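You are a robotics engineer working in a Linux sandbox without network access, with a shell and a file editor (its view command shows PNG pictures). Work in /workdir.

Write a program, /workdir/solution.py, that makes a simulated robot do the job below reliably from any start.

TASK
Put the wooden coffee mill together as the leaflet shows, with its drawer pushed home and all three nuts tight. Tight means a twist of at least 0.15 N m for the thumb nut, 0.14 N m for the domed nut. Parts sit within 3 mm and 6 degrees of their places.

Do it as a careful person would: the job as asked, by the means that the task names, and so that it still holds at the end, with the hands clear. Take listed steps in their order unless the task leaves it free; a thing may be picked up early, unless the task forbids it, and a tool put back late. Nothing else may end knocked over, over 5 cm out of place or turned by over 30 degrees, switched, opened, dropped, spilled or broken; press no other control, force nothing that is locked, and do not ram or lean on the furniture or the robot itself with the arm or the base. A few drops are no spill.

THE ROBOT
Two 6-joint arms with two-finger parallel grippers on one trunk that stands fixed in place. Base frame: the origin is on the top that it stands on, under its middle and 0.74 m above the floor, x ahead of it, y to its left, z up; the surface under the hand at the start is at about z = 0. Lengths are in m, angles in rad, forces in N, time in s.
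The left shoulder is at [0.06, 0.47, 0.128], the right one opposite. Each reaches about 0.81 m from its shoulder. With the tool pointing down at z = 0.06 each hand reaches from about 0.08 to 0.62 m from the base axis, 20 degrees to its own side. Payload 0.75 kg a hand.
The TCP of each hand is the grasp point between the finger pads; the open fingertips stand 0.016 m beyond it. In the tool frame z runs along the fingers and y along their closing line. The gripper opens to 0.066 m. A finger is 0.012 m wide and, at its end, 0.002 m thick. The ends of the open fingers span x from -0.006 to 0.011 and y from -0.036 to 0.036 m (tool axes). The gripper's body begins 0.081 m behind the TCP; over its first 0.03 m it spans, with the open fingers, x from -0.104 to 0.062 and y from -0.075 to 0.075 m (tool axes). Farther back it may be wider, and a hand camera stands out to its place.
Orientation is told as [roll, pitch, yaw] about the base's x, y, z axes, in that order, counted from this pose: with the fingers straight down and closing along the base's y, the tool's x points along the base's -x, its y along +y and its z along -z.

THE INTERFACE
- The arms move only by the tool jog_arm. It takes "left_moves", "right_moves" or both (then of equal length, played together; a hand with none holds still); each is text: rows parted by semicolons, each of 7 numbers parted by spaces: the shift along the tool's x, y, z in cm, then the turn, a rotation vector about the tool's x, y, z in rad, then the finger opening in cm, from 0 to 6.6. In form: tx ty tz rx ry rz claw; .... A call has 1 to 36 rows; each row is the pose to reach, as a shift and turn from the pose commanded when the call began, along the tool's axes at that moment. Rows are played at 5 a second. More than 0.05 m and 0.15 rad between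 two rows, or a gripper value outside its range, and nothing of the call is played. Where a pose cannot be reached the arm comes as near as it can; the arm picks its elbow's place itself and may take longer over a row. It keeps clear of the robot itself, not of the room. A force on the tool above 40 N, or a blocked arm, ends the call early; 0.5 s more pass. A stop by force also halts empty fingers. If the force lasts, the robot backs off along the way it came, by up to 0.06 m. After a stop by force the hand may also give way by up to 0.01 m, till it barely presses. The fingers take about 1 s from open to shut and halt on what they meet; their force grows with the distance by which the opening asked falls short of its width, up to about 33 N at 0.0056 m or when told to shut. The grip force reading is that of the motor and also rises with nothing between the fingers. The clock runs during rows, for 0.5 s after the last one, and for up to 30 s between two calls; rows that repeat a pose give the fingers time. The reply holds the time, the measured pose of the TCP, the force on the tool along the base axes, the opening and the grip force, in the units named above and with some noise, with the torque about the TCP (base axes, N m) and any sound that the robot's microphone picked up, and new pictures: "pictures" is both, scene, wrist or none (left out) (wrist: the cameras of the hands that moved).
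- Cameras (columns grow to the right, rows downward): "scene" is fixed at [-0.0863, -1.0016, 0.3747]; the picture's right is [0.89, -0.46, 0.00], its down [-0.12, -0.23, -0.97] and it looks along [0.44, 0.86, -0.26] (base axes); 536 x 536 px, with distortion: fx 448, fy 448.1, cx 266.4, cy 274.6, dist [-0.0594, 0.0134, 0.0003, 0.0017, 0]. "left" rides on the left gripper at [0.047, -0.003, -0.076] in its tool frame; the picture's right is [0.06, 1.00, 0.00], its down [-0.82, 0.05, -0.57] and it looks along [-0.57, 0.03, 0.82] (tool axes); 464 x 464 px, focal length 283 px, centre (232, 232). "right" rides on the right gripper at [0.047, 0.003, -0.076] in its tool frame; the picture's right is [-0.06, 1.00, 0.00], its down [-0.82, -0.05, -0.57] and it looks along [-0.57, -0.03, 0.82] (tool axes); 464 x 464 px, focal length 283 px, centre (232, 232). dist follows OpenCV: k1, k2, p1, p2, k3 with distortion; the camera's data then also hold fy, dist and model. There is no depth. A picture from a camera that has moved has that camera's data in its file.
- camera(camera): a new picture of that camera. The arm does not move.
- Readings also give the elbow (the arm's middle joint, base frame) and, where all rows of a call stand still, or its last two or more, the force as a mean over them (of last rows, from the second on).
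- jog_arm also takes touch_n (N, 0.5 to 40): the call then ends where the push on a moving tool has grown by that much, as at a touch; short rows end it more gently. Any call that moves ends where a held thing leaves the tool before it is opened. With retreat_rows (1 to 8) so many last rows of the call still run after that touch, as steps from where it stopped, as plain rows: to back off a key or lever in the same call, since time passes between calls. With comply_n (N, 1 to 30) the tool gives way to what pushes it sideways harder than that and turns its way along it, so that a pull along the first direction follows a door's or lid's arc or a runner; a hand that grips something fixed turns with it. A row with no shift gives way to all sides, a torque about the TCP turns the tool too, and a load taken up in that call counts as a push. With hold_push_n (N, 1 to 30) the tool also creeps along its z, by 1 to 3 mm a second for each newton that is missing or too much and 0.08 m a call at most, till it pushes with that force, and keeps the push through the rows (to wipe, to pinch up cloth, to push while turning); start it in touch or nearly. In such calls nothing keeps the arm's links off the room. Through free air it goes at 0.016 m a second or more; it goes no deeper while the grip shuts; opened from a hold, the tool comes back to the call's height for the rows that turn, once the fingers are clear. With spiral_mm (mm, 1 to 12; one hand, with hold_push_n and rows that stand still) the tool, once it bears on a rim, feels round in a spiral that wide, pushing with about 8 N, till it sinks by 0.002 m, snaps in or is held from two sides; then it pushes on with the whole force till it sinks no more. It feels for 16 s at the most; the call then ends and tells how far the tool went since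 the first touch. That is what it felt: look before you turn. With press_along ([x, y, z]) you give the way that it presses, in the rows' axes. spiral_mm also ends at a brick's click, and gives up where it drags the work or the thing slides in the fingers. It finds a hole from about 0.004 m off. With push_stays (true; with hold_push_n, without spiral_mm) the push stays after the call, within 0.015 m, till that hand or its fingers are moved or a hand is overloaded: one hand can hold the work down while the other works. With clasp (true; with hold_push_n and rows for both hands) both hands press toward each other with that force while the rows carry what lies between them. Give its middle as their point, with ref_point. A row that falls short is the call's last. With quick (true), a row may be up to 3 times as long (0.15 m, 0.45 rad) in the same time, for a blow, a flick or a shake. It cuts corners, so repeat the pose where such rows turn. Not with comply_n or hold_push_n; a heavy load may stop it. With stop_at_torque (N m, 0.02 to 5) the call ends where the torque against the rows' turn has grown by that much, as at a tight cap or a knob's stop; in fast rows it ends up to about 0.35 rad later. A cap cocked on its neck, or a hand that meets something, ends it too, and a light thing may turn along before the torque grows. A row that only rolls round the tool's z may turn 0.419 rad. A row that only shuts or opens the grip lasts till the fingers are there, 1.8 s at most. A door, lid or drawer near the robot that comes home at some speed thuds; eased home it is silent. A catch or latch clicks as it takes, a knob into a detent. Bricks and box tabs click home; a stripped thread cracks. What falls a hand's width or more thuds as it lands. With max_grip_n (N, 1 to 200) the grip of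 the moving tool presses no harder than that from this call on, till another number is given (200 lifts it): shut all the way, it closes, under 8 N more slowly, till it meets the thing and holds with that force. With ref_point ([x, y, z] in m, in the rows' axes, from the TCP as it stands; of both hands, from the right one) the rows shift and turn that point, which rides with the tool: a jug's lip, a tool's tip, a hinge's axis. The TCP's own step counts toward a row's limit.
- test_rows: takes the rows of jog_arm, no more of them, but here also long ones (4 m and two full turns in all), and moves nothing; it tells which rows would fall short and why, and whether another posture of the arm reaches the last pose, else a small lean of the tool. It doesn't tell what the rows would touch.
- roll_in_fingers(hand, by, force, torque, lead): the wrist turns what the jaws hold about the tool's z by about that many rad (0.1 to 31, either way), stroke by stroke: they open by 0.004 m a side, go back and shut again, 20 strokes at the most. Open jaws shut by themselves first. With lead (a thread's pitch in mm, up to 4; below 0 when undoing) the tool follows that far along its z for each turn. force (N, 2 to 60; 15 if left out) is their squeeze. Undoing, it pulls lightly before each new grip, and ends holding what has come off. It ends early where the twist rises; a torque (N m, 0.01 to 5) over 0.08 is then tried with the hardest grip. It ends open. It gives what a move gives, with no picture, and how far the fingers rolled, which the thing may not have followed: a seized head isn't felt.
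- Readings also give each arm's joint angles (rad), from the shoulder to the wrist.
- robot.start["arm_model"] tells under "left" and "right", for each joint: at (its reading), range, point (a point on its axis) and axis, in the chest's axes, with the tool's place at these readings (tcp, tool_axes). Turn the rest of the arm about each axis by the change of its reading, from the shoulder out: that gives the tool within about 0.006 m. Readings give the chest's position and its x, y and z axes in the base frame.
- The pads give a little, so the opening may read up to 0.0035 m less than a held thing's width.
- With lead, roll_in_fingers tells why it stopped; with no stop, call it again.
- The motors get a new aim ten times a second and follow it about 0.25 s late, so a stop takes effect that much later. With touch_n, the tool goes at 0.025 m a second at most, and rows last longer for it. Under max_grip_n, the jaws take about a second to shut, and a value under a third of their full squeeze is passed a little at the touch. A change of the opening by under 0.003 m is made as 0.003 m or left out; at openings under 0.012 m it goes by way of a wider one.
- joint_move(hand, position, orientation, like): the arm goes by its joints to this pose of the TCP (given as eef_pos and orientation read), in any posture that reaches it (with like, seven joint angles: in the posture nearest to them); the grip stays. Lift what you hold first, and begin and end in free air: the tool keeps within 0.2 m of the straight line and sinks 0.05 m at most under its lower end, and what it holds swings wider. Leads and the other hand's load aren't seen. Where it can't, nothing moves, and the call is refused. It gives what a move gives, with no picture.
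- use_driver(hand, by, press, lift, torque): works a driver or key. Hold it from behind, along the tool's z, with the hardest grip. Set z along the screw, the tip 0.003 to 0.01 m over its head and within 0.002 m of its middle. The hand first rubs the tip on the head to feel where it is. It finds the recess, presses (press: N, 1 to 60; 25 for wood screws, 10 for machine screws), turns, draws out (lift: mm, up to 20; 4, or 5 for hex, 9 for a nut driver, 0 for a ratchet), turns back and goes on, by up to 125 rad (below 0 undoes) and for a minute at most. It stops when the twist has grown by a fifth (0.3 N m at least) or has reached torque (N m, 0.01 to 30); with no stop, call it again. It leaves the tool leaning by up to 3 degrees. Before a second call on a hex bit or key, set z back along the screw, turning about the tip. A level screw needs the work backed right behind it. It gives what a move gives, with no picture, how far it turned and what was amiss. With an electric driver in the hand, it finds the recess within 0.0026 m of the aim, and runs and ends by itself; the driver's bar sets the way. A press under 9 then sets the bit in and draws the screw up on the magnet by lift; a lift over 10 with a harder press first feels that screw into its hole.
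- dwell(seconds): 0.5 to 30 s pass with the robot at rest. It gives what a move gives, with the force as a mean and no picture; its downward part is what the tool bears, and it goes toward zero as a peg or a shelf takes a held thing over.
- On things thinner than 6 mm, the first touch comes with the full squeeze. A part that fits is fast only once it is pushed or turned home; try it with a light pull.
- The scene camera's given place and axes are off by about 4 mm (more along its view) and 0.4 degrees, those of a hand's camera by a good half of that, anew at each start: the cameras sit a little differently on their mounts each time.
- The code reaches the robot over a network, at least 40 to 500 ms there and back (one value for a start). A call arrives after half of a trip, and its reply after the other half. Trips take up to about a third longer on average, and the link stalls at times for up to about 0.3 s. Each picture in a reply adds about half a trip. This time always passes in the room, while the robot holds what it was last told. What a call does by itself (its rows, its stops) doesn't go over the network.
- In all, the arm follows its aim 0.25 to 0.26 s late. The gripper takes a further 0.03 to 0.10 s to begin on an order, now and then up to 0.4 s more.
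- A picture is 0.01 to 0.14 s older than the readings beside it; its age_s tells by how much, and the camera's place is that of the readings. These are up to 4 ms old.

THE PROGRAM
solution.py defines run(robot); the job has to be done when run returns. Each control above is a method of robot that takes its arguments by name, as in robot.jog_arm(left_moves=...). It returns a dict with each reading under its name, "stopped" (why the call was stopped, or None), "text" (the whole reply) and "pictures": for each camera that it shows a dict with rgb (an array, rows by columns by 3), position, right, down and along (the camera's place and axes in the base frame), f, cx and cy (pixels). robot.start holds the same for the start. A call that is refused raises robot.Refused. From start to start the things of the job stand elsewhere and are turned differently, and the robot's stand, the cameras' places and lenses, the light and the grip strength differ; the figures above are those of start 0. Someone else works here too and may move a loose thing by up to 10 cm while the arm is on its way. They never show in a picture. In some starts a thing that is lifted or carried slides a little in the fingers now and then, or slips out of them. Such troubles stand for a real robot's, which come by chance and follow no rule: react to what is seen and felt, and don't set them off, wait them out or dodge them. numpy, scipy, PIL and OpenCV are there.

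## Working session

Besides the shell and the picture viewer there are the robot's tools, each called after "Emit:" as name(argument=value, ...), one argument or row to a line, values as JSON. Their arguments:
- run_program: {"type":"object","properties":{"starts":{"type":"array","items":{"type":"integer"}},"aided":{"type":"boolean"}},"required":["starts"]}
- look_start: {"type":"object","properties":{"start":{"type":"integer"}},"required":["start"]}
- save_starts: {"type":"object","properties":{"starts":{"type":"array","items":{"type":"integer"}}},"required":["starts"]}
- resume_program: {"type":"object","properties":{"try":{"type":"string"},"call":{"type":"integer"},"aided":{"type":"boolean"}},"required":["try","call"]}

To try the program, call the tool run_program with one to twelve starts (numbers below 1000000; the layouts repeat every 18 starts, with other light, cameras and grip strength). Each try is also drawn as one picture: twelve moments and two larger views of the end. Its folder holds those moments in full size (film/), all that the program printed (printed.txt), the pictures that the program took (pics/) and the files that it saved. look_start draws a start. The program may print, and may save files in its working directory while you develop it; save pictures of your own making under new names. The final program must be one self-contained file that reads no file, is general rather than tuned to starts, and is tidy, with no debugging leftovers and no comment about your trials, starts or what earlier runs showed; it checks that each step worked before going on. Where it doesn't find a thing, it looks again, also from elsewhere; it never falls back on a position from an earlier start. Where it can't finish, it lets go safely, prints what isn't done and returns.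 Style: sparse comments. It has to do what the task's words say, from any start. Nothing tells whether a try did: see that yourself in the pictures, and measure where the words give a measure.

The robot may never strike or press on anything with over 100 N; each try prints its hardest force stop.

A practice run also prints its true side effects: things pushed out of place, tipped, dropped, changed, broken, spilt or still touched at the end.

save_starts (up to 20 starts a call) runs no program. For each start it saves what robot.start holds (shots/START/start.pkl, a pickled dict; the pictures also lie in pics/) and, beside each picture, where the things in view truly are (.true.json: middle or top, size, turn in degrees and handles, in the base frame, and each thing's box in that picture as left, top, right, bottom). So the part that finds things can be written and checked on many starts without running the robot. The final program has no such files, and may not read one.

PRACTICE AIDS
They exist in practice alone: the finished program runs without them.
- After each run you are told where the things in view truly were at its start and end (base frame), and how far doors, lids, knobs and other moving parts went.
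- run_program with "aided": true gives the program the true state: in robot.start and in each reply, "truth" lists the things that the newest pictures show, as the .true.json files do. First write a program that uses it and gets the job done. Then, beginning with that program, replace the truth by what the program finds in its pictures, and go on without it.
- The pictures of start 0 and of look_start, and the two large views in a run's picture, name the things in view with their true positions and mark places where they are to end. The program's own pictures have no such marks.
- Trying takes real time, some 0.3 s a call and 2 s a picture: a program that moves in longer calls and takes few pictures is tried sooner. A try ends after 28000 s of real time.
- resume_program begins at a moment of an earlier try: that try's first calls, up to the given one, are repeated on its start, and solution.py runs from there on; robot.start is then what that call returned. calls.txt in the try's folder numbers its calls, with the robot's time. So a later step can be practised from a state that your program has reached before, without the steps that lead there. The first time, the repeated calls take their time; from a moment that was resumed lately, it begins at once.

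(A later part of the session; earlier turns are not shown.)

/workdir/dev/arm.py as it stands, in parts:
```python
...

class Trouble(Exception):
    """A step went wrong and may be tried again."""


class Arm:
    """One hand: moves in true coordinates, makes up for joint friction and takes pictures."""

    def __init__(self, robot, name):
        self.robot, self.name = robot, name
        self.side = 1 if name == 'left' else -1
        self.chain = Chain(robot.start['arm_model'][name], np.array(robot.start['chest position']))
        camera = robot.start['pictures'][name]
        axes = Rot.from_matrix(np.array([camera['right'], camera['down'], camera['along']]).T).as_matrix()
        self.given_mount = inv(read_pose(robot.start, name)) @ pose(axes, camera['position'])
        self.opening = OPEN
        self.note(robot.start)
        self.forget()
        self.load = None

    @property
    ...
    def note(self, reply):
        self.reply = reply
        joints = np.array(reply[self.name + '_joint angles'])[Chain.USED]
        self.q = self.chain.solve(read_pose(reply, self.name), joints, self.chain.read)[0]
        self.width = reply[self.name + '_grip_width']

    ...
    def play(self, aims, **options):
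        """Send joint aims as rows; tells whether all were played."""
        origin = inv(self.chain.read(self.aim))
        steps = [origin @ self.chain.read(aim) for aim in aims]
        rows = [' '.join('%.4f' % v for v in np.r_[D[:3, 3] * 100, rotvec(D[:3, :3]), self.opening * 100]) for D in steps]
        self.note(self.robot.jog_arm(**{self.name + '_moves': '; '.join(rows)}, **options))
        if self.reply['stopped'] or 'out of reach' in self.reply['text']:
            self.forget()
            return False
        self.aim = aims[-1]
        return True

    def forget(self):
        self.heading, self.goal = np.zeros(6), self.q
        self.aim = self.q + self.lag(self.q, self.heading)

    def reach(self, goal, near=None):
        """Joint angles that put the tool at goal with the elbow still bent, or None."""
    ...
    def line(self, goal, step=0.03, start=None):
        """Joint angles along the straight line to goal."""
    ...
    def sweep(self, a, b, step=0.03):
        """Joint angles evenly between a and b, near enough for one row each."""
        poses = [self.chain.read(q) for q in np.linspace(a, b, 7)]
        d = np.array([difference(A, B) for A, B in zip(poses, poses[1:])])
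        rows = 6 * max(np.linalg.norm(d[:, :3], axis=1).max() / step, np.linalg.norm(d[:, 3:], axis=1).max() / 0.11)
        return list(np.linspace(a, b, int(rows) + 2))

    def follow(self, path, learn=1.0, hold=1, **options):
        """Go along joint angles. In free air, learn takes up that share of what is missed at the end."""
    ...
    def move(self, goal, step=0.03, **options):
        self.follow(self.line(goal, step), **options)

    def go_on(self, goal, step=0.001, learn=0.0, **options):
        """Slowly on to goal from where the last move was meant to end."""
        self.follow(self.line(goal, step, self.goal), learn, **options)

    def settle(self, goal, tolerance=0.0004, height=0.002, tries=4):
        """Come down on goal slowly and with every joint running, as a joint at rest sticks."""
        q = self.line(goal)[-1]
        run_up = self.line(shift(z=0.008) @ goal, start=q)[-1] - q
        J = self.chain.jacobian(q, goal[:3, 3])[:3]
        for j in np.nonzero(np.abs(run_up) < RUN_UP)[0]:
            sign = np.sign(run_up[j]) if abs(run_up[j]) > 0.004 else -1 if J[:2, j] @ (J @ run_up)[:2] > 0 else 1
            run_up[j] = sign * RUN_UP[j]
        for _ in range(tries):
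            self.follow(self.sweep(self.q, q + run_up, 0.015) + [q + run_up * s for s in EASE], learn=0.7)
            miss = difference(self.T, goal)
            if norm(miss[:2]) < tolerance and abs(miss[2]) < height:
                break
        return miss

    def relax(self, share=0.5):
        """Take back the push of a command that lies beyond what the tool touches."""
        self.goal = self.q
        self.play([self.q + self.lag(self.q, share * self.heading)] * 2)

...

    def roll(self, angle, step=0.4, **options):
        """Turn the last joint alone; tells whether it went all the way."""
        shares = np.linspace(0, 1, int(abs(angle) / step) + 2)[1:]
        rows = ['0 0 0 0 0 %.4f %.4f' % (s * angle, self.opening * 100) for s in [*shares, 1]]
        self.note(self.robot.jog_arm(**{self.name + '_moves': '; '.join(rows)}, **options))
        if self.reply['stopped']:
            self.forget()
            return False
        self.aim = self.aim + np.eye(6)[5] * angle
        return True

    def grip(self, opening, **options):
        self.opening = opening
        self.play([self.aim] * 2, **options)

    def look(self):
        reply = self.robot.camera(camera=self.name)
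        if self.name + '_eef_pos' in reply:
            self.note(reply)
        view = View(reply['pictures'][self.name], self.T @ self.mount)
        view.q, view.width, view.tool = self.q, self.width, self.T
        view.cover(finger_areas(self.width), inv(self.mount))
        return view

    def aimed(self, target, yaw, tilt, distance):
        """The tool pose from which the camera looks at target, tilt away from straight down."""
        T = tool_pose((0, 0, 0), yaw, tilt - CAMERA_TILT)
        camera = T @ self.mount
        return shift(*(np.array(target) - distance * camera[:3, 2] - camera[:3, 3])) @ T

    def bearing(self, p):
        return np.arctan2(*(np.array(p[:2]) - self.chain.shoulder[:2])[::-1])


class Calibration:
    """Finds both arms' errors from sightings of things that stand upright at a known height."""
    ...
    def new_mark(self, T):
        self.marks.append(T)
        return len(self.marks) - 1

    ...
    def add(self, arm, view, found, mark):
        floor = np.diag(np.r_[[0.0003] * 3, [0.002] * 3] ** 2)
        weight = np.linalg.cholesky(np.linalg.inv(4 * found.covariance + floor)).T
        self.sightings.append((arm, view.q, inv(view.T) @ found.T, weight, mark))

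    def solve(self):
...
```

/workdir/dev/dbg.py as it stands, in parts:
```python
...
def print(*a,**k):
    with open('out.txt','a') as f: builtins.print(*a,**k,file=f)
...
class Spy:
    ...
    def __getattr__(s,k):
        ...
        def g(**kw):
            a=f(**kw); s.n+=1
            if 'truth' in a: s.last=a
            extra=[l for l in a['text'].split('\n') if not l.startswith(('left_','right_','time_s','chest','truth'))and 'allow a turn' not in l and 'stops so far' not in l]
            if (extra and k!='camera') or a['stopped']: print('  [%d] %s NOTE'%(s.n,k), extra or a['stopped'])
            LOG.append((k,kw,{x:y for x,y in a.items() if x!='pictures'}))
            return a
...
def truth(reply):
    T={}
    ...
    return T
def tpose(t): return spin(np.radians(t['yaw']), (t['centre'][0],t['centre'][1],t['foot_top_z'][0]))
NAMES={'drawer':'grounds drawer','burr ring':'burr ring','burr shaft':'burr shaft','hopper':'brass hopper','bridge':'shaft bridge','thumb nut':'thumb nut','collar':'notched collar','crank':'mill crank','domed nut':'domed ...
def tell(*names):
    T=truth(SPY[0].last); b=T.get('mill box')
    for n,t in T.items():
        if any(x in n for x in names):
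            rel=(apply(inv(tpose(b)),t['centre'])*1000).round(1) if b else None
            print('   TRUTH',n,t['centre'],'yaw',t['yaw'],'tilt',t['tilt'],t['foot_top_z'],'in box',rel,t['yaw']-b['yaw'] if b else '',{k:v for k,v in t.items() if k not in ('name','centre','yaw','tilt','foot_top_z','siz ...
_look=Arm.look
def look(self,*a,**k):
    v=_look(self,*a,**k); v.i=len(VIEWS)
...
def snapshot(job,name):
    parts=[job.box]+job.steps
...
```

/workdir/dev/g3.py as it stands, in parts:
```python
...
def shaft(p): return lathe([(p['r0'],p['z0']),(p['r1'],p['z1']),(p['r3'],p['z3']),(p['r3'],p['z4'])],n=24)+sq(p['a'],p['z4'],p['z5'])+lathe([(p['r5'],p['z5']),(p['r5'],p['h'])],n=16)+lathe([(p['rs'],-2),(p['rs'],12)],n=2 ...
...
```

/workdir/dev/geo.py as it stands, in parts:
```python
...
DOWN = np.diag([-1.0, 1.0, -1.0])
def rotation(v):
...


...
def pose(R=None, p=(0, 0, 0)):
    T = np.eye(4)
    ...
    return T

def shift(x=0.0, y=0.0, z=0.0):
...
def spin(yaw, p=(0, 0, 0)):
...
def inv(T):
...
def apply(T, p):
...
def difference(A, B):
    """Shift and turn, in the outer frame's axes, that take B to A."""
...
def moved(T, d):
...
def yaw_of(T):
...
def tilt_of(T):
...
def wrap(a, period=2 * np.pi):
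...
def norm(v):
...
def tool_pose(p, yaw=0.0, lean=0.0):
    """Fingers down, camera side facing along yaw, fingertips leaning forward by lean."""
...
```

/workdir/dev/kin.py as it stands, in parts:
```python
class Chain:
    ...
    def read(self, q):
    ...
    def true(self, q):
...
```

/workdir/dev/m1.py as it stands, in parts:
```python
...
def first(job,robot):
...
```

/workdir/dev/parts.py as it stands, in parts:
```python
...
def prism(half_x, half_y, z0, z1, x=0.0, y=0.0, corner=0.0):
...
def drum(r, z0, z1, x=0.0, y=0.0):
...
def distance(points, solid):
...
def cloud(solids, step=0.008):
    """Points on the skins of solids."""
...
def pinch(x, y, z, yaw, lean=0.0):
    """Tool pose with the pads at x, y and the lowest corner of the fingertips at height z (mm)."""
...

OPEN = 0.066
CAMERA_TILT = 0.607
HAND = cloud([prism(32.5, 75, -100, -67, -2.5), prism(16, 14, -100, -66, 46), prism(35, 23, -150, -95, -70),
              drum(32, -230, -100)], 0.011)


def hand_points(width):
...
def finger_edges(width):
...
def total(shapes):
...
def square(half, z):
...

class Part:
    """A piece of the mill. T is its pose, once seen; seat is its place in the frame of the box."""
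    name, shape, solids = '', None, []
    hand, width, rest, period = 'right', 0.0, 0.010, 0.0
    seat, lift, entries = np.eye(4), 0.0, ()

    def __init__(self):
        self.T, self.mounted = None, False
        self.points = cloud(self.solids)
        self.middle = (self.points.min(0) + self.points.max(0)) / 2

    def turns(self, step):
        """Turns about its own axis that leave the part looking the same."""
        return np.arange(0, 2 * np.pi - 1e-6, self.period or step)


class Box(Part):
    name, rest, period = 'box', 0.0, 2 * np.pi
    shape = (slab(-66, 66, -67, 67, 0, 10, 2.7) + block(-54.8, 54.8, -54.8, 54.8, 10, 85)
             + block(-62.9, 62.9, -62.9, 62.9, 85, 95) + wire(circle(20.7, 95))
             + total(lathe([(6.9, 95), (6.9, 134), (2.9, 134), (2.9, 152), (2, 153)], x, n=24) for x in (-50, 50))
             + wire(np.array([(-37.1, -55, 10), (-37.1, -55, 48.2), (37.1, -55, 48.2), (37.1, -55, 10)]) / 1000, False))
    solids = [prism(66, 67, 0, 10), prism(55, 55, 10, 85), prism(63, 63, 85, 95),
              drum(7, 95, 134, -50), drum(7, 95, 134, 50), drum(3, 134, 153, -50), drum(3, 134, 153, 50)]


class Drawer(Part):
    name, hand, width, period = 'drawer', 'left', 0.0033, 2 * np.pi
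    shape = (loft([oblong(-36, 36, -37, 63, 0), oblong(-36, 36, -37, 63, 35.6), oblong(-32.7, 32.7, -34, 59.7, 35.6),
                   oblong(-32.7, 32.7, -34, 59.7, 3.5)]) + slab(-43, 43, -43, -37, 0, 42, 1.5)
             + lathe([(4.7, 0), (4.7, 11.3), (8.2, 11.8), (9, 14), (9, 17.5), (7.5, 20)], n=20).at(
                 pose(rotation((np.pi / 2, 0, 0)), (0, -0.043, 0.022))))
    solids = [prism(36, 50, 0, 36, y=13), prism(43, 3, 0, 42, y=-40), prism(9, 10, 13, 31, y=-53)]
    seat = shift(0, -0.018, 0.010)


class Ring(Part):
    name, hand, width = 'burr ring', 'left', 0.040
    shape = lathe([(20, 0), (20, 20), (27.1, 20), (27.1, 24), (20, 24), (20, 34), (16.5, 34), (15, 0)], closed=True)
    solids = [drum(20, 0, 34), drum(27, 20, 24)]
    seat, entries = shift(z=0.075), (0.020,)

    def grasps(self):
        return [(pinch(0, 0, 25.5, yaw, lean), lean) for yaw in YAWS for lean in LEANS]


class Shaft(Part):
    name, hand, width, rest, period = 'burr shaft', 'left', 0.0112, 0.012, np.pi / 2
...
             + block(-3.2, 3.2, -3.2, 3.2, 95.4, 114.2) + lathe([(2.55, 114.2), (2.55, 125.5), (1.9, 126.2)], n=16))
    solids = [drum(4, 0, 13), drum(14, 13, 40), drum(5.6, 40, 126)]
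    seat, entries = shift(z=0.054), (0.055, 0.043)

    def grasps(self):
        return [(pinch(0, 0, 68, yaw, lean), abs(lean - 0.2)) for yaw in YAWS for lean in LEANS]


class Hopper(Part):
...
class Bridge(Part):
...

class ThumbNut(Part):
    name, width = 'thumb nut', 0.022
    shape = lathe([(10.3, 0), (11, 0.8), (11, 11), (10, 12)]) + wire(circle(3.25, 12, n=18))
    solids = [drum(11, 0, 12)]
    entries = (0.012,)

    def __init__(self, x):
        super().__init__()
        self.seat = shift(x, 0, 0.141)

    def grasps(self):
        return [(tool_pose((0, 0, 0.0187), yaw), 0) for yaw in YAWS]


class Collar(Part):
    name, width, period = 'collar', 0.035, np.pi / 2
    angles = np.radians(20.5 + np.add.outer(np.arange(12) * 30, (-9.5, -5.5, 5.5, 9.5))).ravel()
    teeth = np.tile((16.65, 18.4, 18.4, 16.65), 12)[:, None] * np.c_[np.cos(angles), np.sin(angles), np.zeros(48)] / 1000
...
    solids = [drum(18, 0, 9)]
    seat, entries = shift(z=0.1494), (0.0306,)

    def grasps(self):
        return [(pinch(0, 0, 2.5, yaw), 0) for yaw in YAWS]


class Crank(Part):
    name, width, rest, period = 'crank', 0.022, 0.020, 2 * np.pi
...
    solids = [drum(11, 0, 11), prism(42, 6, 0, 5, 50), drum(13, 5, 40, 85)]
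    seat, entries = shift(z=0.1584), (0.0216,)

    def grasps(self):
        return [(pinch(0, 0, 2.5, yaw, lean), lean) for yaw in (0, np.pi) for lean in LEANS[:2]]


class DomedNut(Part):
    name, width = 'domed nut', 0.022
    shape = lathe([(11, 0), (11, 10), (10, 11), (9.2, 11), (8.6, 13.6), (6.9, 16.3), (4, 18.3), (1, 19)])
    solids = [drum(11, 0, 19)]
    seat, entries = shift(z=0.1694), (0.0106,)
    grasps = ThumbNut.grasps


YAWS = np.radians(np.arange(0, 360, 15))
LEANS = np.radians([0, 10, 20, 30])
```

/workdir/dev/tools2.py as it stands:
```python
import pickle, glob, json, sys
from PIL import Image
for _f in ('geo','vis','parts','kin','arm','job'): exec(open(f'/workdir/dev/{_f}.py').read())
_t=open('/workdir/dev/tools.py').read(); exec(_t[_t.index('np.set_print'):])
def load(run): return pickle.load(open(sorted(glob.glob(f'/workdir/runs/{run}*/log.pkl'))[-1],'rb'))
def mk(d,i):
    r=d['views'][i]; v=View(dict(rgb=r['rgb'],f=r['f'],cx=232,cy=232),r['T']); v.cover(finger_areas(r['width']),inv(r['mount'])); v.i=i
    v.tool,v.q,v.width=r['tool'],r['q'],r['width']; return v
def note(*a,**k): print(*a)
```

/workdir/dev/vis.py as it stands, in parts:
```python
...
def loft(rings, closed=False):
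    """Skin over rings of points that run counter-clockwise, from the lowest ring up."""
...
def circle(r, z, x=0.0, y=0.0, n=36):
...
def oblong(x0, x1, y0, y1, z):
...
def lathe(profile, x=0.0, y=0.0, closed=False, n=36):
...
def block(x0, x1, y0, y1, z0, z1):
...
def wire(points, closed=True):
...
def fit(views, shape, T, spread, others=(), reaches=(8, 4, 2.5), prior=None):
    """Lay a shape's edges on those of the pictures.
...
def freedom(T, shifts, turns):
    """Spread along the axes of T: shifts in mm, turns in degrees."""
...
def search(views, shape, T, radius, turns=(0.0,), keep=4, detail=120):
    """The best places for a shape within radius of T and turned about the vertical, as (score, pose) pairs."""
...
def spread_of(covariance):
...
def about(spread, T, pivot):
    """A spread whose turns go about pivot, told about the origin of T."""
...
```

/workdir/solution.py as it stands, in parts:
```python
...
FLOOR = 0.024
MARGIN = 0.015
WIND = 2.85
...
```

View /workdir/v/a.png

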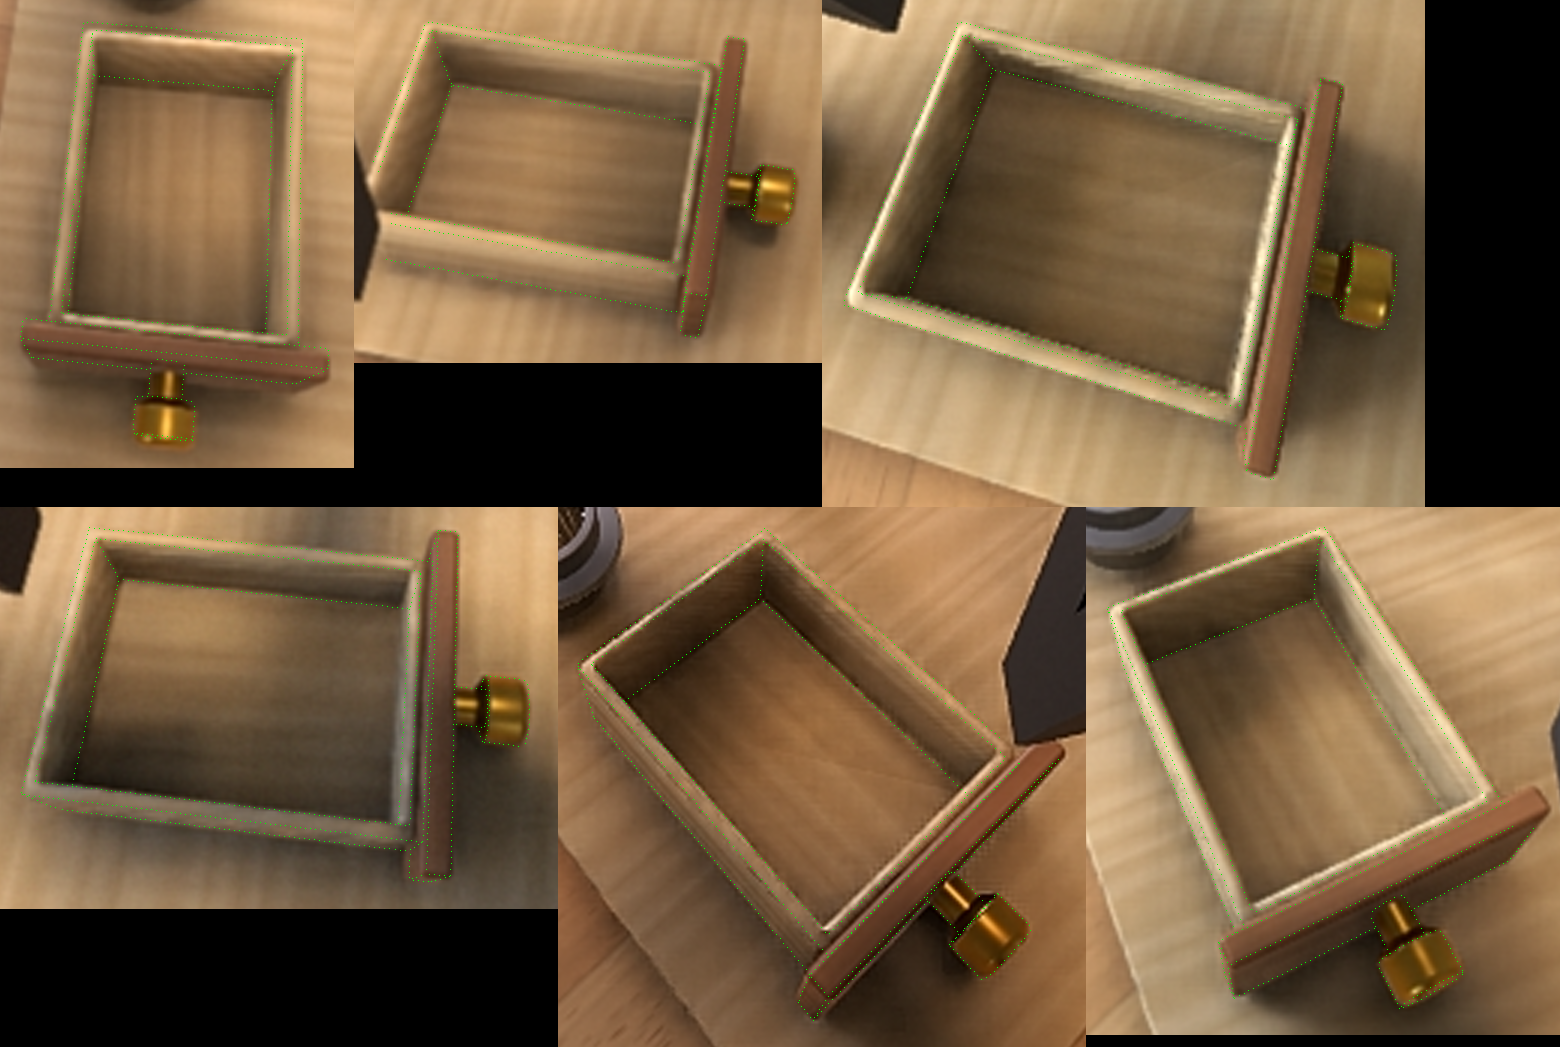

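```bash
cd /workdir; cp dev/job.py dev/job_v1.py; python3 - <<'E'
p='dev/parts.py'; s=open(p).read()
a=s.index("class Part:"); b=s.index("class Box(Part)")
s=s[:a]+'''class Part:
    """A piece of the mill. T is its pose, once seen, and seat its place in the frame of the box.

    mark is the detail that tells it from its look-alikes, period the turn that leaves it looking the same
    (0 if round), entries the heights over the seat where it first meets the mill.
    """
    name, shape, mark, solids = '', None, None, []
    hand, width, rest, period = 'right', 0.0, BOARD, 0.0
    seat, entries, thread, keyed = np.eye(4), (), 0.0, False

    def __init__(self):
        self.T, self.mounted = None, False
        self.points = cloud(self.solids)

    def turns(self, step):
        return np.arange(0, (self.period or step) - 1e-6, step)

    def seats(self):
        return [self.seat @ spin(a) for a in (np.arange(0, 6.28, self.period) if self.period else YAWS)]

    def overlaps(self, T, other, U):
        points = apply(inv(U) @ T, self.points)
        return min(distance(points, solid).min() for solid in other.solids) < -0.002


'''+s[b:]
s=s.replace("OPEN = 0.066\n","OPEN = 0.066\nBOARD = 0.010\nYAWS = np.radians(np.arange(0, 360, 15))\nLEANS = np.radians([0, 10, 20, 30])\n")
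s=s[:s.rindex("\n\nYAWS = np.radians")]
a=s.index("class Drawer(Part)"); b=s.index("class Ring(Part)")
s=s[:a]+'''class Drawer(Part):
    name, hand, width, period = 'drawer', 'left', 0.0033, 2 * np.pi
    mark = block(-43, 43, -43, -37.4, 0, 42.2) + lathe([(4.9, 0), (4.9, 11), (8.8, 11), (8.8, 21)], n=20).at(
        pose(rotation((np.pi / 2, 0, 0)), (0, -0.043, 0.022)))
    shape = mark + loft([oblong(-36, 36, -37, 63, 0), oblong(-36, 36, -37, 63, 35.8), oblong(-32.75, 32.75, -33.7, 60, 35.8),
                         oblong(-32.75, 32.75, -33.7, 60, 2.5)])
    solids = [prism(36, 50, 0, 36, y=13), prism(43, 3, 0, 42, y=-40), prism(9, 10, 13, 31, y=-53)]
    seat = shift(0, -0.018, 0.010)

    def grasps(self):
        return [(pinch(34.4 * side, y, 20, np.pi / 2, lean), 0.01 * y + lean)
                for side in (1, -1) for y in (-20, -10) for lean in (0.2, 0.35)]


'''+s[b:]
s=s.replace("""    solids = [drum(7, 95""","XX") 
s=s.replace("""drum(3, 134, 153, -50), drum(3, 134, 153, 50)]
""","""drum(3, 134, 153, -50), drum(3, 134, 153, 50)]

    def grasps(self):
        return [(pinch(0, y, 86.5, yaw), 0) for y in (-41.5, 41.5) for yaw in (0, np.pi)]
""")
a=s.index("class Shaft(Part)"); b=s.index("    solids = [drum(4, 0, 13)")
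s=s[:a]+'''class Shaft(Part):
    name, hand, width, rest, period = 'burr shaft', 'left', 0.0112, 0.012, np.pi / 2
    mark = block(-3.2, 3.2, -3.2, 3.2, 95.4, 114.2)
    shape = (lathe([(4, 0), (4, 13), (13.2, 13), (13.9, 26), (5.75, 48.7), (5.75, 95.4)], n=24) + mark
             + lathe([(2.55, 114.2), (2.55, 125.5), (1.9, 126.2)], n=16))
'''+s[b:]
a=s.index("class ThumbNut(Part)"); b=s.index("    def __init__(self, x)")
s=s[:a]+'''class ThumbNut(Part):
    name, width = 'thumb nut', 0.022
    mark = wire(circle(3.25, 12, n=18))
    shape = lathe([(10.3, 0), (11, 0.8), (11, 11), (10, 12)]) + mark
    solids = [drum(11, 0, 12)]
    entries, thread = (0.012,), 0.006

'''+s[b:]
s=s.replace("""    shape = loft([teeth, teeth + (0, 0, 0.009)]) + wire(square(3.85, 9))""","""    mark = wire(square(3.85, 9))
    shape = loft([teeth, teeth + (0, 0, 0.009)]) + mark""").replace("seat, entries = shift(z=0.1494), (0.0306,)","seat, entries, keyed = shift(z=0.1494), (0.0306,), True")
s=s.replace("""    shape = (lathe([(11, 0), (11, 11)]) + wire(square(3.8, 11)) + block(9.5, 92, -6, 6, 0, 5)
             + lathe([(6, 5), (6, 10.8), (13, 20.4), (13, 34.6), (10.3, 39.8)], 85, n=24))""","""    mark = lathe([(6, 5), (6, 10.8), (13, 20.4), (13, 34.6), (10.3, 39.8)], 85, n=24)
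    shape = lathe([(11, 0), (11, 11)]) + wire(square(3.8, 11)) + block(9.5, 92, -6, 6, 0, 5) + mark""").replace("seat, entries = shift(z=0.1584), (0.0216,)","seat, entries, keyed = shift(z=0.1584), (0.0216,), True")
s=s.replace("""    shape = lathe([(11, 0), (11, 10), (10, 11), (9.2, 11), (8.6, 13.6), (6.9, 16.3), (4, 18.3), (1, 19)])""","""    mark = lathe([(9.2, 11), (8.6, 13.6), (6.9, 16.3), (4, 18.3), (1, 19)])
    shape = lathe([(11, 0), (11, 10), (10, 11)]) + mark""").replace("seat, entries = shift(z=0.1694), (0.0106,)","seat, entries, thread = shift(z=0.1694), (0.0106,), 0.0045")
open(p,'w').write(s+"\n\n")

p='dev/arm.py'; s=open(p).read()
s=s.replace('''class Trouble(Exception):
    """A step went wrong and may be tried again."""
''','''class Trouble(Exception):
    """A step went wrong and may be tried again."""


class Dropped(Trouble):
    """The part in the hand has left it."""
''')
s=s.replace('''        self.note(self.robot.jog_arm(**{self.name + '_moves': '; '.join(rows)}, **options))
        if self.reply['stopped'] or 'out of reach' in self.reply['text']:
            self.forget()
            return False
        self.aim = aims[-1]
        return True
''','''        return self.jog(rows, aims[-1], **options)

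    def jog(self, rows, aim, **options):
        self.note(self.robot.jog_arm(**{self.name + '_moves': '; '.join(rows)}, **options))
        self.aim = aim
        if not self.reply['stopped'] and 'out of reach' not in self.reply['text']:
            return True
        self.forget()
        if self.load and 'left the tool' in self.reply['text']:
            raise Dropped('the %s slipped out of the fingers' % self.load[0].name)
        return False
''')
a=s.index("    def roll(self"); b=s.index("    def look(self")
s=s[:a]+'''    def roll(self, angle, step=0.4, **options):
        """Turn the last joint alone; tells whether it went all the way."""
        for part in np.diff(np.linspace(0, angle, int(abs(angle) / step / 34) + 2)):
            shares = np.linspace(0, 1, int(abs(part) / step) + 2)[1:]
            rows = ['0 0 0 0 0 %.4f %.4f' % (s * part, self.opening * 100) for s in [*shares, 1]]
            if not self.jog(rows, self.aim + np.eye(6)[5] * part, **options):
                return False
        return True

    def grip(self, opening):
        self.opening = opening
        if not self.play([self.aim] * 2):
            self.play([self.aim] * 2)

'''+s[b:]
s=s.replace('''    def settle(self, goal, tolerance=0.0004, height=0.002, tries=4):
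        """Come down on goal slowly and with every joint running, as a joint at rest sticks."""
        q = self.line(goal)[-1]
        run_up = self.line(shift(z=0.008) @ goal, start=q)[-1] - q''','''    def settle(self, goal, tolerance=0.0004, height=0.002, tries=4, back=(0, 0, 0.008)):
        """Come in on goal slowly and with every joint running, as a joint at rest sticks."""
        q = self.line(goal)[-1]
        run_up = self.line(shift(*back) @ goal, start=q)[-1] - q''')
s=s.replace("self.load = None\n","self.load, self.grasped = None, None\n")
open(p,'w').write(s)
E
cat > dev/cell.py <<'E'
FIXED = [drum(48, 0, 45), drum(35, 45, 105), drum(22, 105, 160, -15), drum(22, 160, 220, -45), drum(22, 220, 300, -85),
         prism(150, 260, 0, 60, 625, -390), prism(150, 260, 60, 130, 650, -390), prism(150, 260, 130, 270, 685, -390)]
UNSEEN = {'left': prism(140, 160, 0, 138, 320, 270), 'right': prism(140, 160, 0, 60, 320, -330)}
FLOOR = 0.024
MARGIN = 0.015
MIDDLE = spin(-np.pi / 2, (0.245, -0.04, 0))
SIDES = {'left': (0.32, 0.24), 'right': (0.32, -0.33)}
BOX_VIEWS = ((0, 0.85, 0.3), (0.7, 0.65, 0.26), (1.4, 0.6, 0.24), (0, 0.45, 0.22), (-0.7, 0.65, 0.24),
             (-1.3, 0.6, 0.23), (-0.8, 1.1, 0.25), (0, 1.2, 0.27), (0.6, 1.1, 0.26), (0, 0.7, 0.2))
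TABLE_VIEWS = ((0, 0.06, 0, 0.35), (0, -0.06, 0, 0.35), (0.04, 0, 0.8, 0.6), (-0.04, 0, 1.5, 0.5))


def upright(T, z):
    return spin(yaw_of(T), (T[0, 3], T[1, 3], z))


def best(fits):
    return max(fits, key=lambda f: f.score)


class Cell:
    """The two arms, what stands where, and clear ways between."""

    def __init__(self, robot):
        self.left, self.right = Arm(robot, 'left'), Arm(robot, 'right')
        self.arms = {'left': self.left, 'right': self.right}
        self.calibration = Calibration([self.left, self.right])
        self.box, self.drawer, self.shaft, self.crank = Box(), Drawer(), Shaft(), Crank()
        self.steps = [self.drawer, Ring(), self.shaft, Hopper(), Bridge(), ThumbNut(0.05), ThumbNut(-0.05),
                      Collar(), self.crank, DomedNut()]
        self.unseen = dict(UNSEEN)

    def standing(self, skip=()):
        held = [arm.load[0] for arm in self.arms.values() if arm.load]
        return [p for p in [self.box] + self.steps if p.T is not None and p not in held and p not in skip]

    def room(self, points, skip=()):
        """Least distance from points to anything that stands about."""
        centre = (points.min(0) + points.max(0)) / 2
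        radius = norm(points.max(0) - centre)
        least = 0.04
        things = [(np.eye(4), FIXED + list(self.unseen.values()))] + [(inv(p.T), p.solids) for p in self.standing(skip)]
        for T, solids in things:
            near = [s for s in solids if distance(apply(T, [centre]), s)[0] < radius + least]
            if near:
                local = apply(T, points)
                least = min(least, *(distance(local, s).min() for s in near))
        return least

    def clear(self, arm, q):
        if q is None:
            return False
        points = hand_points(arm.opening if not arm.load else arm.width)
        if arm.load:
            points = np.vstack([points, apply(arm.load[1], arm.load[0].points)])
        points = apply(arm.chain.true(q), points)
        return min(self.room(points), points[:, 2].min() - FLOOR) > MARGIN

    def route(self, arm, goal, step=0.03):
        """Joint angles up, across and down to goal, no higher than needed."""
        def rise(way):
            T = shift(z=0.015) @ arm.chain.true(way[-1])
            inward = np.r_[(arm.chain.shoulder - T[:3, 3])[:2], 0]
            for back in (0, 0.015, 0.03, 0.05):
                q = arm.reach(shift(*inward * back) @ T, way[-1])
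                if q is not None and T[2, 3] < 0.45:
                    return way.append(q)
            raise Trouble('the %s hand finds no clear way' % arm.name)

        end = arm.reach(goal, arm.q if norm(difference(goal, arm.T)[3:]) < 0.5 else None)
        end = arm.reach(goal) if end is None else end
        if end is None:
            raise Trouble('the %s hand cannot reach there' % arm.name)
        ways = [arm.q], [end]
        for way in ways:
            while not self.clear(arm, way[-1]):
                rise(way)
        while True:
            across = arm.sweep(ways[0][-1], ways[1][-1], step)
            if all(self.clear(arm, q) for q in across[1:-1]):
                return ways[0][:-1] + across + ways[1][-2::-1]
            rise(min(ways, key=lambda way: arm.chain.true(way[-1])[2, 3]))

    def travel(self, arm, goal, **options):
        arm.follow(self.route(arm, goal), **options)

    def park(self, arm):
        goal = tool_pose((0.3, 0.3 * arm.side, 0.25), -0.5 * arm.side)
        if norm(difference(goal, arm.T)) > 0.03:
            self.travel(arm, goal)

    def look_from(self, arm, goal):
        self.travel(arm, goal, hold=2)
        return arm.look()

    def look_at(self, arm, target, yaw, tilt, away):
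        """A picture of target from about that direction, or None if the arm cannot get there."""
        for more in (0, 0.15, 0.3, 0.45):
            goal = arm.aimed(target, yaw, tilt + more, away + 0.08 * more)
            if self.clear(arm, arm.reach(goal)):
                return self.look_from(arm, goal)
        return None


class Sight(Cell):
    """Finds the box and the parts in the hand cameras' pictures."""

    def around(self, T, skip=()):
        """Shapes near T that may hide a part of it."""
        things = [(p.shape, p.T) for p in self.standing(skip) if norm(p.T[:2, 3] - T[:2, 3]) < 0.16]
        return things + [(arm.load[0].shape, arm.T @ arm.load[1]) for arm in self.arms.values()
                         if arm.load and arm.load[0] not in skip]

    def calibrate(self, arm):
        """Learn the arm's errors from views of the box and of its own fingers."""
        cal, B, count = self.calibration, MIDDLE if self.box.T is None else self.box.T, 0
        for turn, tilt, away in BOX_VIEWS:
            centre = B[:3, 3] + (0, 0, 0.1)
            view = self.look_at(arm, centre, arm.bearing(centre) - arm.side * turn, tilt, away)
            if view is None:
                continue
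            doubt = cal.doubt(arm, view.q, B[:3, 3])
            if not cal.marks:
                places = search([view], Box.shape, B, 0.13, np.radians(np.arange(-75, 76, 7.5)), keep=5)
                spread = spread_of(doubt + np.diag([0.003, 0.003, 0, 0, 0, 0.06]) ** 2)
            else:
                radius = 3 * np.sqrt(doubt[0, 0] + doubt[1, 1]) + 0.005
                places = search([view], Box.shape, B, min(radius, 0.07), (-0.1, 0, 0.1) if radius > 0.03 else (0,), keep=3)
                spread = spread_of(4 * doubt + np.diag([0.003, 0.003, 0.003, 0.02, 0.02, 0.03]) ** 2)
            found = best(fit([view], Box.shape, T, spread, reaches=(8, 6, 4, 2.5)) for _, T in places)
            found = fit([view], Box.shape, found.T, freedom(found.T, (10, 10, 10), (5, 5, 5)), reaches=(3, 2.5))
            if found.score < 0.5:
                note('cal missed', arm.name, turn, tilt, '%.2f' % found.score, show=(view, [(Box.shape, found.T)]))
                continue
            if not cal.marks:
                cal.new_mark(upright(found.T, 0))
            cal.add(arm, view, found, 0)
            cal.solve()
            B = self.box.T = cal.marks[0]
            count += 1
        if count < 3:
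            raise Trouble('the %s camera does not find the box' % arm.name)
        self.sight_fingers(arm)
        self.box.T = cal.marks[0]
        note('cal', arm.name, count, 'views, misfit %.1f' % max(cal.misfit))

    def sight_fingers(self, arm):
        offsets, weights = [], []
        for yaw, lean in ((-0.5, -0.2), (-1.2, -0.3), (0.2, -0.4)):
            self.travel(arm, tool_pose((0.3, 0.3 * arm.side, 0.22), yaw * arm.side, lean))
            for opening in (0.025, OPEN):
                arm.grip(opening)
                view = arm.look()
                view.T, view.covered = np.eye(4), np.zeros_like(view.covered)
                T = inv(arm.mount)
                spread = about(freedom(T, (1.5, 1.2, 1.8), (0.2, 0.2, 0.2)), T, np.zeros(3))
                starts = [T @ shift(x, y) for x in (0, -0.002, 0.002) for y in (0, -0.002, 0.002)]
                found = best(fit([view], finger_edges(arm.width), S, spread, reaches=(8, 6, 4, 2.5), prior=T) for S in starts)
                change = np.block([[-np.eye(3), -np.cross(found.T[:3, 3], np.eye(3)).T], [np.zeros((3, 3)), -np.eye(3)]])
                change = np.kron(np.eye(2), arm.mount[:3, :3]) @ change
                covariance = 4 * change @ found.covariance @ change.T + np.diag([0.0002] * 3 + [0.002] * 3) ** 2
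                note('fingers', arm.name, '%.2f' % found.score, (difference(inv(found.T), arm.mount) * 1000).round(1))
                if found.score > 0.7:
                    offsets.append(difference(inv(found.T), arm.given_mount))
                    weights.append(np.linalg.inv(covariance))
            if len(offsets) > 1:
                break
        if offsets:
            weight = sum(weights)
            offset = np.linalg.solve(weight, sum(w @ o for w, o in zip(weights, offsets)))
            self.calibration.fingers[arm.name] = offset, np.linalg.cholesky(weight).T
            self.calibration.solve()

    def match(self, view, part, T, slack=0.003, others=()):
        """The part fitted near T in one view; its score counts the mark too."""
        slack *= 1000
        found = fit([view], part.shape, T, freedom(T, (slack, slack, 1.2), (0.3, 0.3, 5 if part.period else 0)), others, (5, 3, 2.5))
        if part.mark and found.count:
            mark = fit([view], part.mark, found.T, freedom(T, (0.2, 0.2, 0), (0, 0, 0)), [(part.shape, found.T), *others], (2.5,))
            if mark.count > 5:
                found.score = 0.65 * found.score + 0.35 * mark.score
        return found

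    def candidates(self, views, part, place, radius, heights):
        """Likely poses of a part that stands upright, as (score, pose) pairs."""
        turns = part.turns(np.radians(7.5 if part.period > 2 else 30))
        found = []
        for z in heights:
            for _, T in search(views, part.shape, shift(place[0], place[1], z), radius, turns, keep=6, detail=60):
                fits = [self.match(view, part, T) for view in views]
                counts, scores = np.array([(f.count, f.score) for f in fits]).T
                shares = np.where(counts > 0.4 * counts.max(), counts / max(counts.max(), 1), 0)
                weights = shares * scores ** 4 + 1e-9
                T = upright(moved(T, weights @ [difference(f.T, T) for f in fits] / weights.sum()), z)
                if not any(part.overlaps(T, p, p.T) or p.overlaps(p.T, part, T) for p in self.standing([part])):
                    found.append(((shares @ scores + 0.15) / (shares.sum() + 0.5), T))
        return sorted(found, key=lambda f: -f[0])[:5]

    def survey(self, arm, parts, place, radius, heights=None):
        """Look over the table round place and share out what is seen among the parts."""
        arm.opening = OPEN
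        views = [self.look_at(arm, (place[0] + x, place[1] + y * arm.side, BOARD), -turn * arm.side, tilt, 0.3)
                 for x, y, turn, tilt in TABLE_VIEWS]
        views = [view for view in views if view]
        for part in parts:
            part.T = None
        if not views:
            return
        choices = [(0.0, [])]
        for part in parts:
            found = self.candidates(views, part, place, radius, heights or [part.rest])
            if not heights and (not found or found[0][0] < FOUND):
                found += self.candidates(views, part, place, radius, {BOARD, 0.0} - {part.rest})
            note('survey', part.name, *['%.2f' % s for s, _ in found])
            choices += [(total + score - FOUND, taken + [(part, T)]) for total, taken in choices for score, T in found
                        if score > FOUND and not any(part.overlaps(T, p, U) or p.overlaps(U, part, T)
                                                     or p is part or norm((T - U)[:2, 3]) < 0.015 for p, U in taken)]
            choices = sorted(choices, key=lambda c: -c[0])[:40]
        for part, T in choices[0][1]:
            part.T = T

    def sight_box(self, view, B=None):
        """The box as this view shows it; B is a pose seen a moment ago, to be corrected only a little."""
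        others = self.around(self.box.T, [self.box])
        found = None
        if B is not None:
            found = fit([view], Box.shape, B, freedom(B, (0.5, 0.5, 0.4), (0.1, 0.1, 0.2)), others, (3, 2.5))
        if not found or found.score < 0.55:
            B = self.box.T
            found = fit([view], Box.shape, B, freedom(B, (4, 4, 1), (0.3, 0.3, 2)), others, (12, 6, 4, 2.5))
        if found.score < 0.55:
            found = best([found, self.seek_box(view, 0.02, np.radians(np.arange(-9, 10, 3)))])
        note('box', '%.2f' % found.score, found.count, (difference(found.T, self.box.T) * 1000).round(1)[[0, 1, 2, 5]], show=(view, [(Box.shape, found.T)] + others))
        if found.score < 0.45 or found.count < 60:
            raise Trouble('the box is not where it was')
        self.move_box(found.T)
        return found.T

    def seek_box(self, view, radius, turns):
        B = self.box.T
        mounted = [(p.shape, inv(B) @ p.T) for p in self.steps if p.mounted]
        held = [(arm.load[0].shape, arm.T @ arm.load[1]) for arm in self.arms.values() if arm.load]
        mill = total([Box.shape] + [shape.at(T) for shape, T in mounted])
        return best(fit([view], Box.shape, T, freedom(T, (3, 3, 1), (0.3, 0.3, 3)), held + [(s, T @ X) for s, X in mounted], (6, 4, 2.5))
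                    for _, T in search([view], mill, B, radius, turns))

    def find_box(self, arm):
        """Look for the box from farther off, wherever it may have got to."""
        centre = self.box.T[:3, 3] + (0, 0, 0.06 if arm.load else 0.1)
        for turn in (0, 0.7, -0.7):
            view = self.look_at(arm, centre, arm.bearing(centre) + turn, 0.8, 0.3)
            if view:
                found = self.seek_box(view, 0.12, np.radians(np.arange(-45, 46, 7.5)))
                note('find box', '%.2f' % found.score, found.count, (difference(found.T, self.box.T) * 1000).round(1)[[0, 1, 2, 5]], show=(view, [(Box.shape, found.T)]))
                if found.score > 0.5:
                    return self.move_box(found.T)
        raise Trouble('the box is not to be seen')

    def move_box(self, T):
        T = upright(T, 0)
        for part in self.steps:
            if part.mounted:
                part.T = T @ inv(self.box.T) @ part.T
        self.box.T = T

    def sight_part(self, view, part):
        """Correct a loose part's pose from a close view; tells whether it is still there."""
        turns = {0: (0,), np.pi / 2: np.radians(np.arange(-45, 45, 10))}.get(part.period, (-0.1, 0, 0.1))
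        others = self.around(part.T, [part])
        found = best(self.match(view, part, T, others=others) for _, T in search([view], part.shape, part.T, 0.012, turns, keep=6))
        note('refind', part.name, '%.2f' % found.score, (difference(found.T, part.T) * 1000).round(1)[[0, 1, 2, 5]], show=(view, [(part.shape, found.T)]))
        if found.score > FOUND:
            part.T = found.T
        return found.score > FOUND

    def sight_load(self, arm, view):
        """Correct the pose of the part in the hand, which may have slid in the fingers."""
        part, pads = arm.load[0], apply(view.tool, (0.002, 0, 0.011))

        def near(T, shifts, turns):
            spread = about(freedom(view.tool, shifts, np.multiply(turns, (1, 1, part.period > 0))), T, pads)
            return fit([view], part.shape, T, spread, reaches=(8, 6, 4, 2.5))

        found = near(view.tool @ arm.grasped, (1.2, 0.7, 0.8), (1.2, 2, 3))
        slid = best(near(view.tool @ shift(x, 0, z) @ arm.grasped, (2.5, 0.7, 2.5), (2, 6, 4))
                    for x in (-0.004, 0, 0.004) for z in (0, 0.004, 0.008))
        note('load', '%.2f/%.2f' % (found.score, slid.score), found.count, (difference(inv(view.tool) @ found.T, arm.grasped) * 1000).round(1), (difference(inv(view.tool) @ slid.T, arm.grasped) * 1000).round(1) if slid.score > found.score + 0.03 else '', show=(view, [(part.shape, found.T)]))
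        if slid.score > found.score + 0.08:
            found = slid
            arm.grasped = inv(view.tool) @ found.T
        arm.load = part, inv(view.tool) @ found.T
        return found.score


E
sed -i 's/^MARGIN = 0.015/MARGIN = 0.015\nFOUND = 0.42/' dev/cell.py
cat > dev/job.py <<'E'
WIND = 2.85
MOUTH = shift(0, -0.133, 0.010)


def heading(T):
    return yaw_of(T @ pose(DOWN))


class Job(Sight):
    """The steps of the leaflet."""

    def strain(self, arm, T):
        return wrap(heading(T) - arm.bearing(T[:3, 3])) ** 2

    def spare(self, arm, T, opening, lift, skip):
        """Room round the hand at T, or -1 if it cannot get there from above."""
        q = arm.reach(shift(z=lift) @ T)
        if q is None or arm.reach(T, q) is None:
            return -1
        return self.room(apply(T, hand_points(opening)), skip)

    def plan(self, arm, part):
        """The grasp and the seat that suit the arm and leave it room at both ends."""
        known = {}

        def spare(T, opening, lift):
            key = (T.round(4) + 0.0).tobytes()
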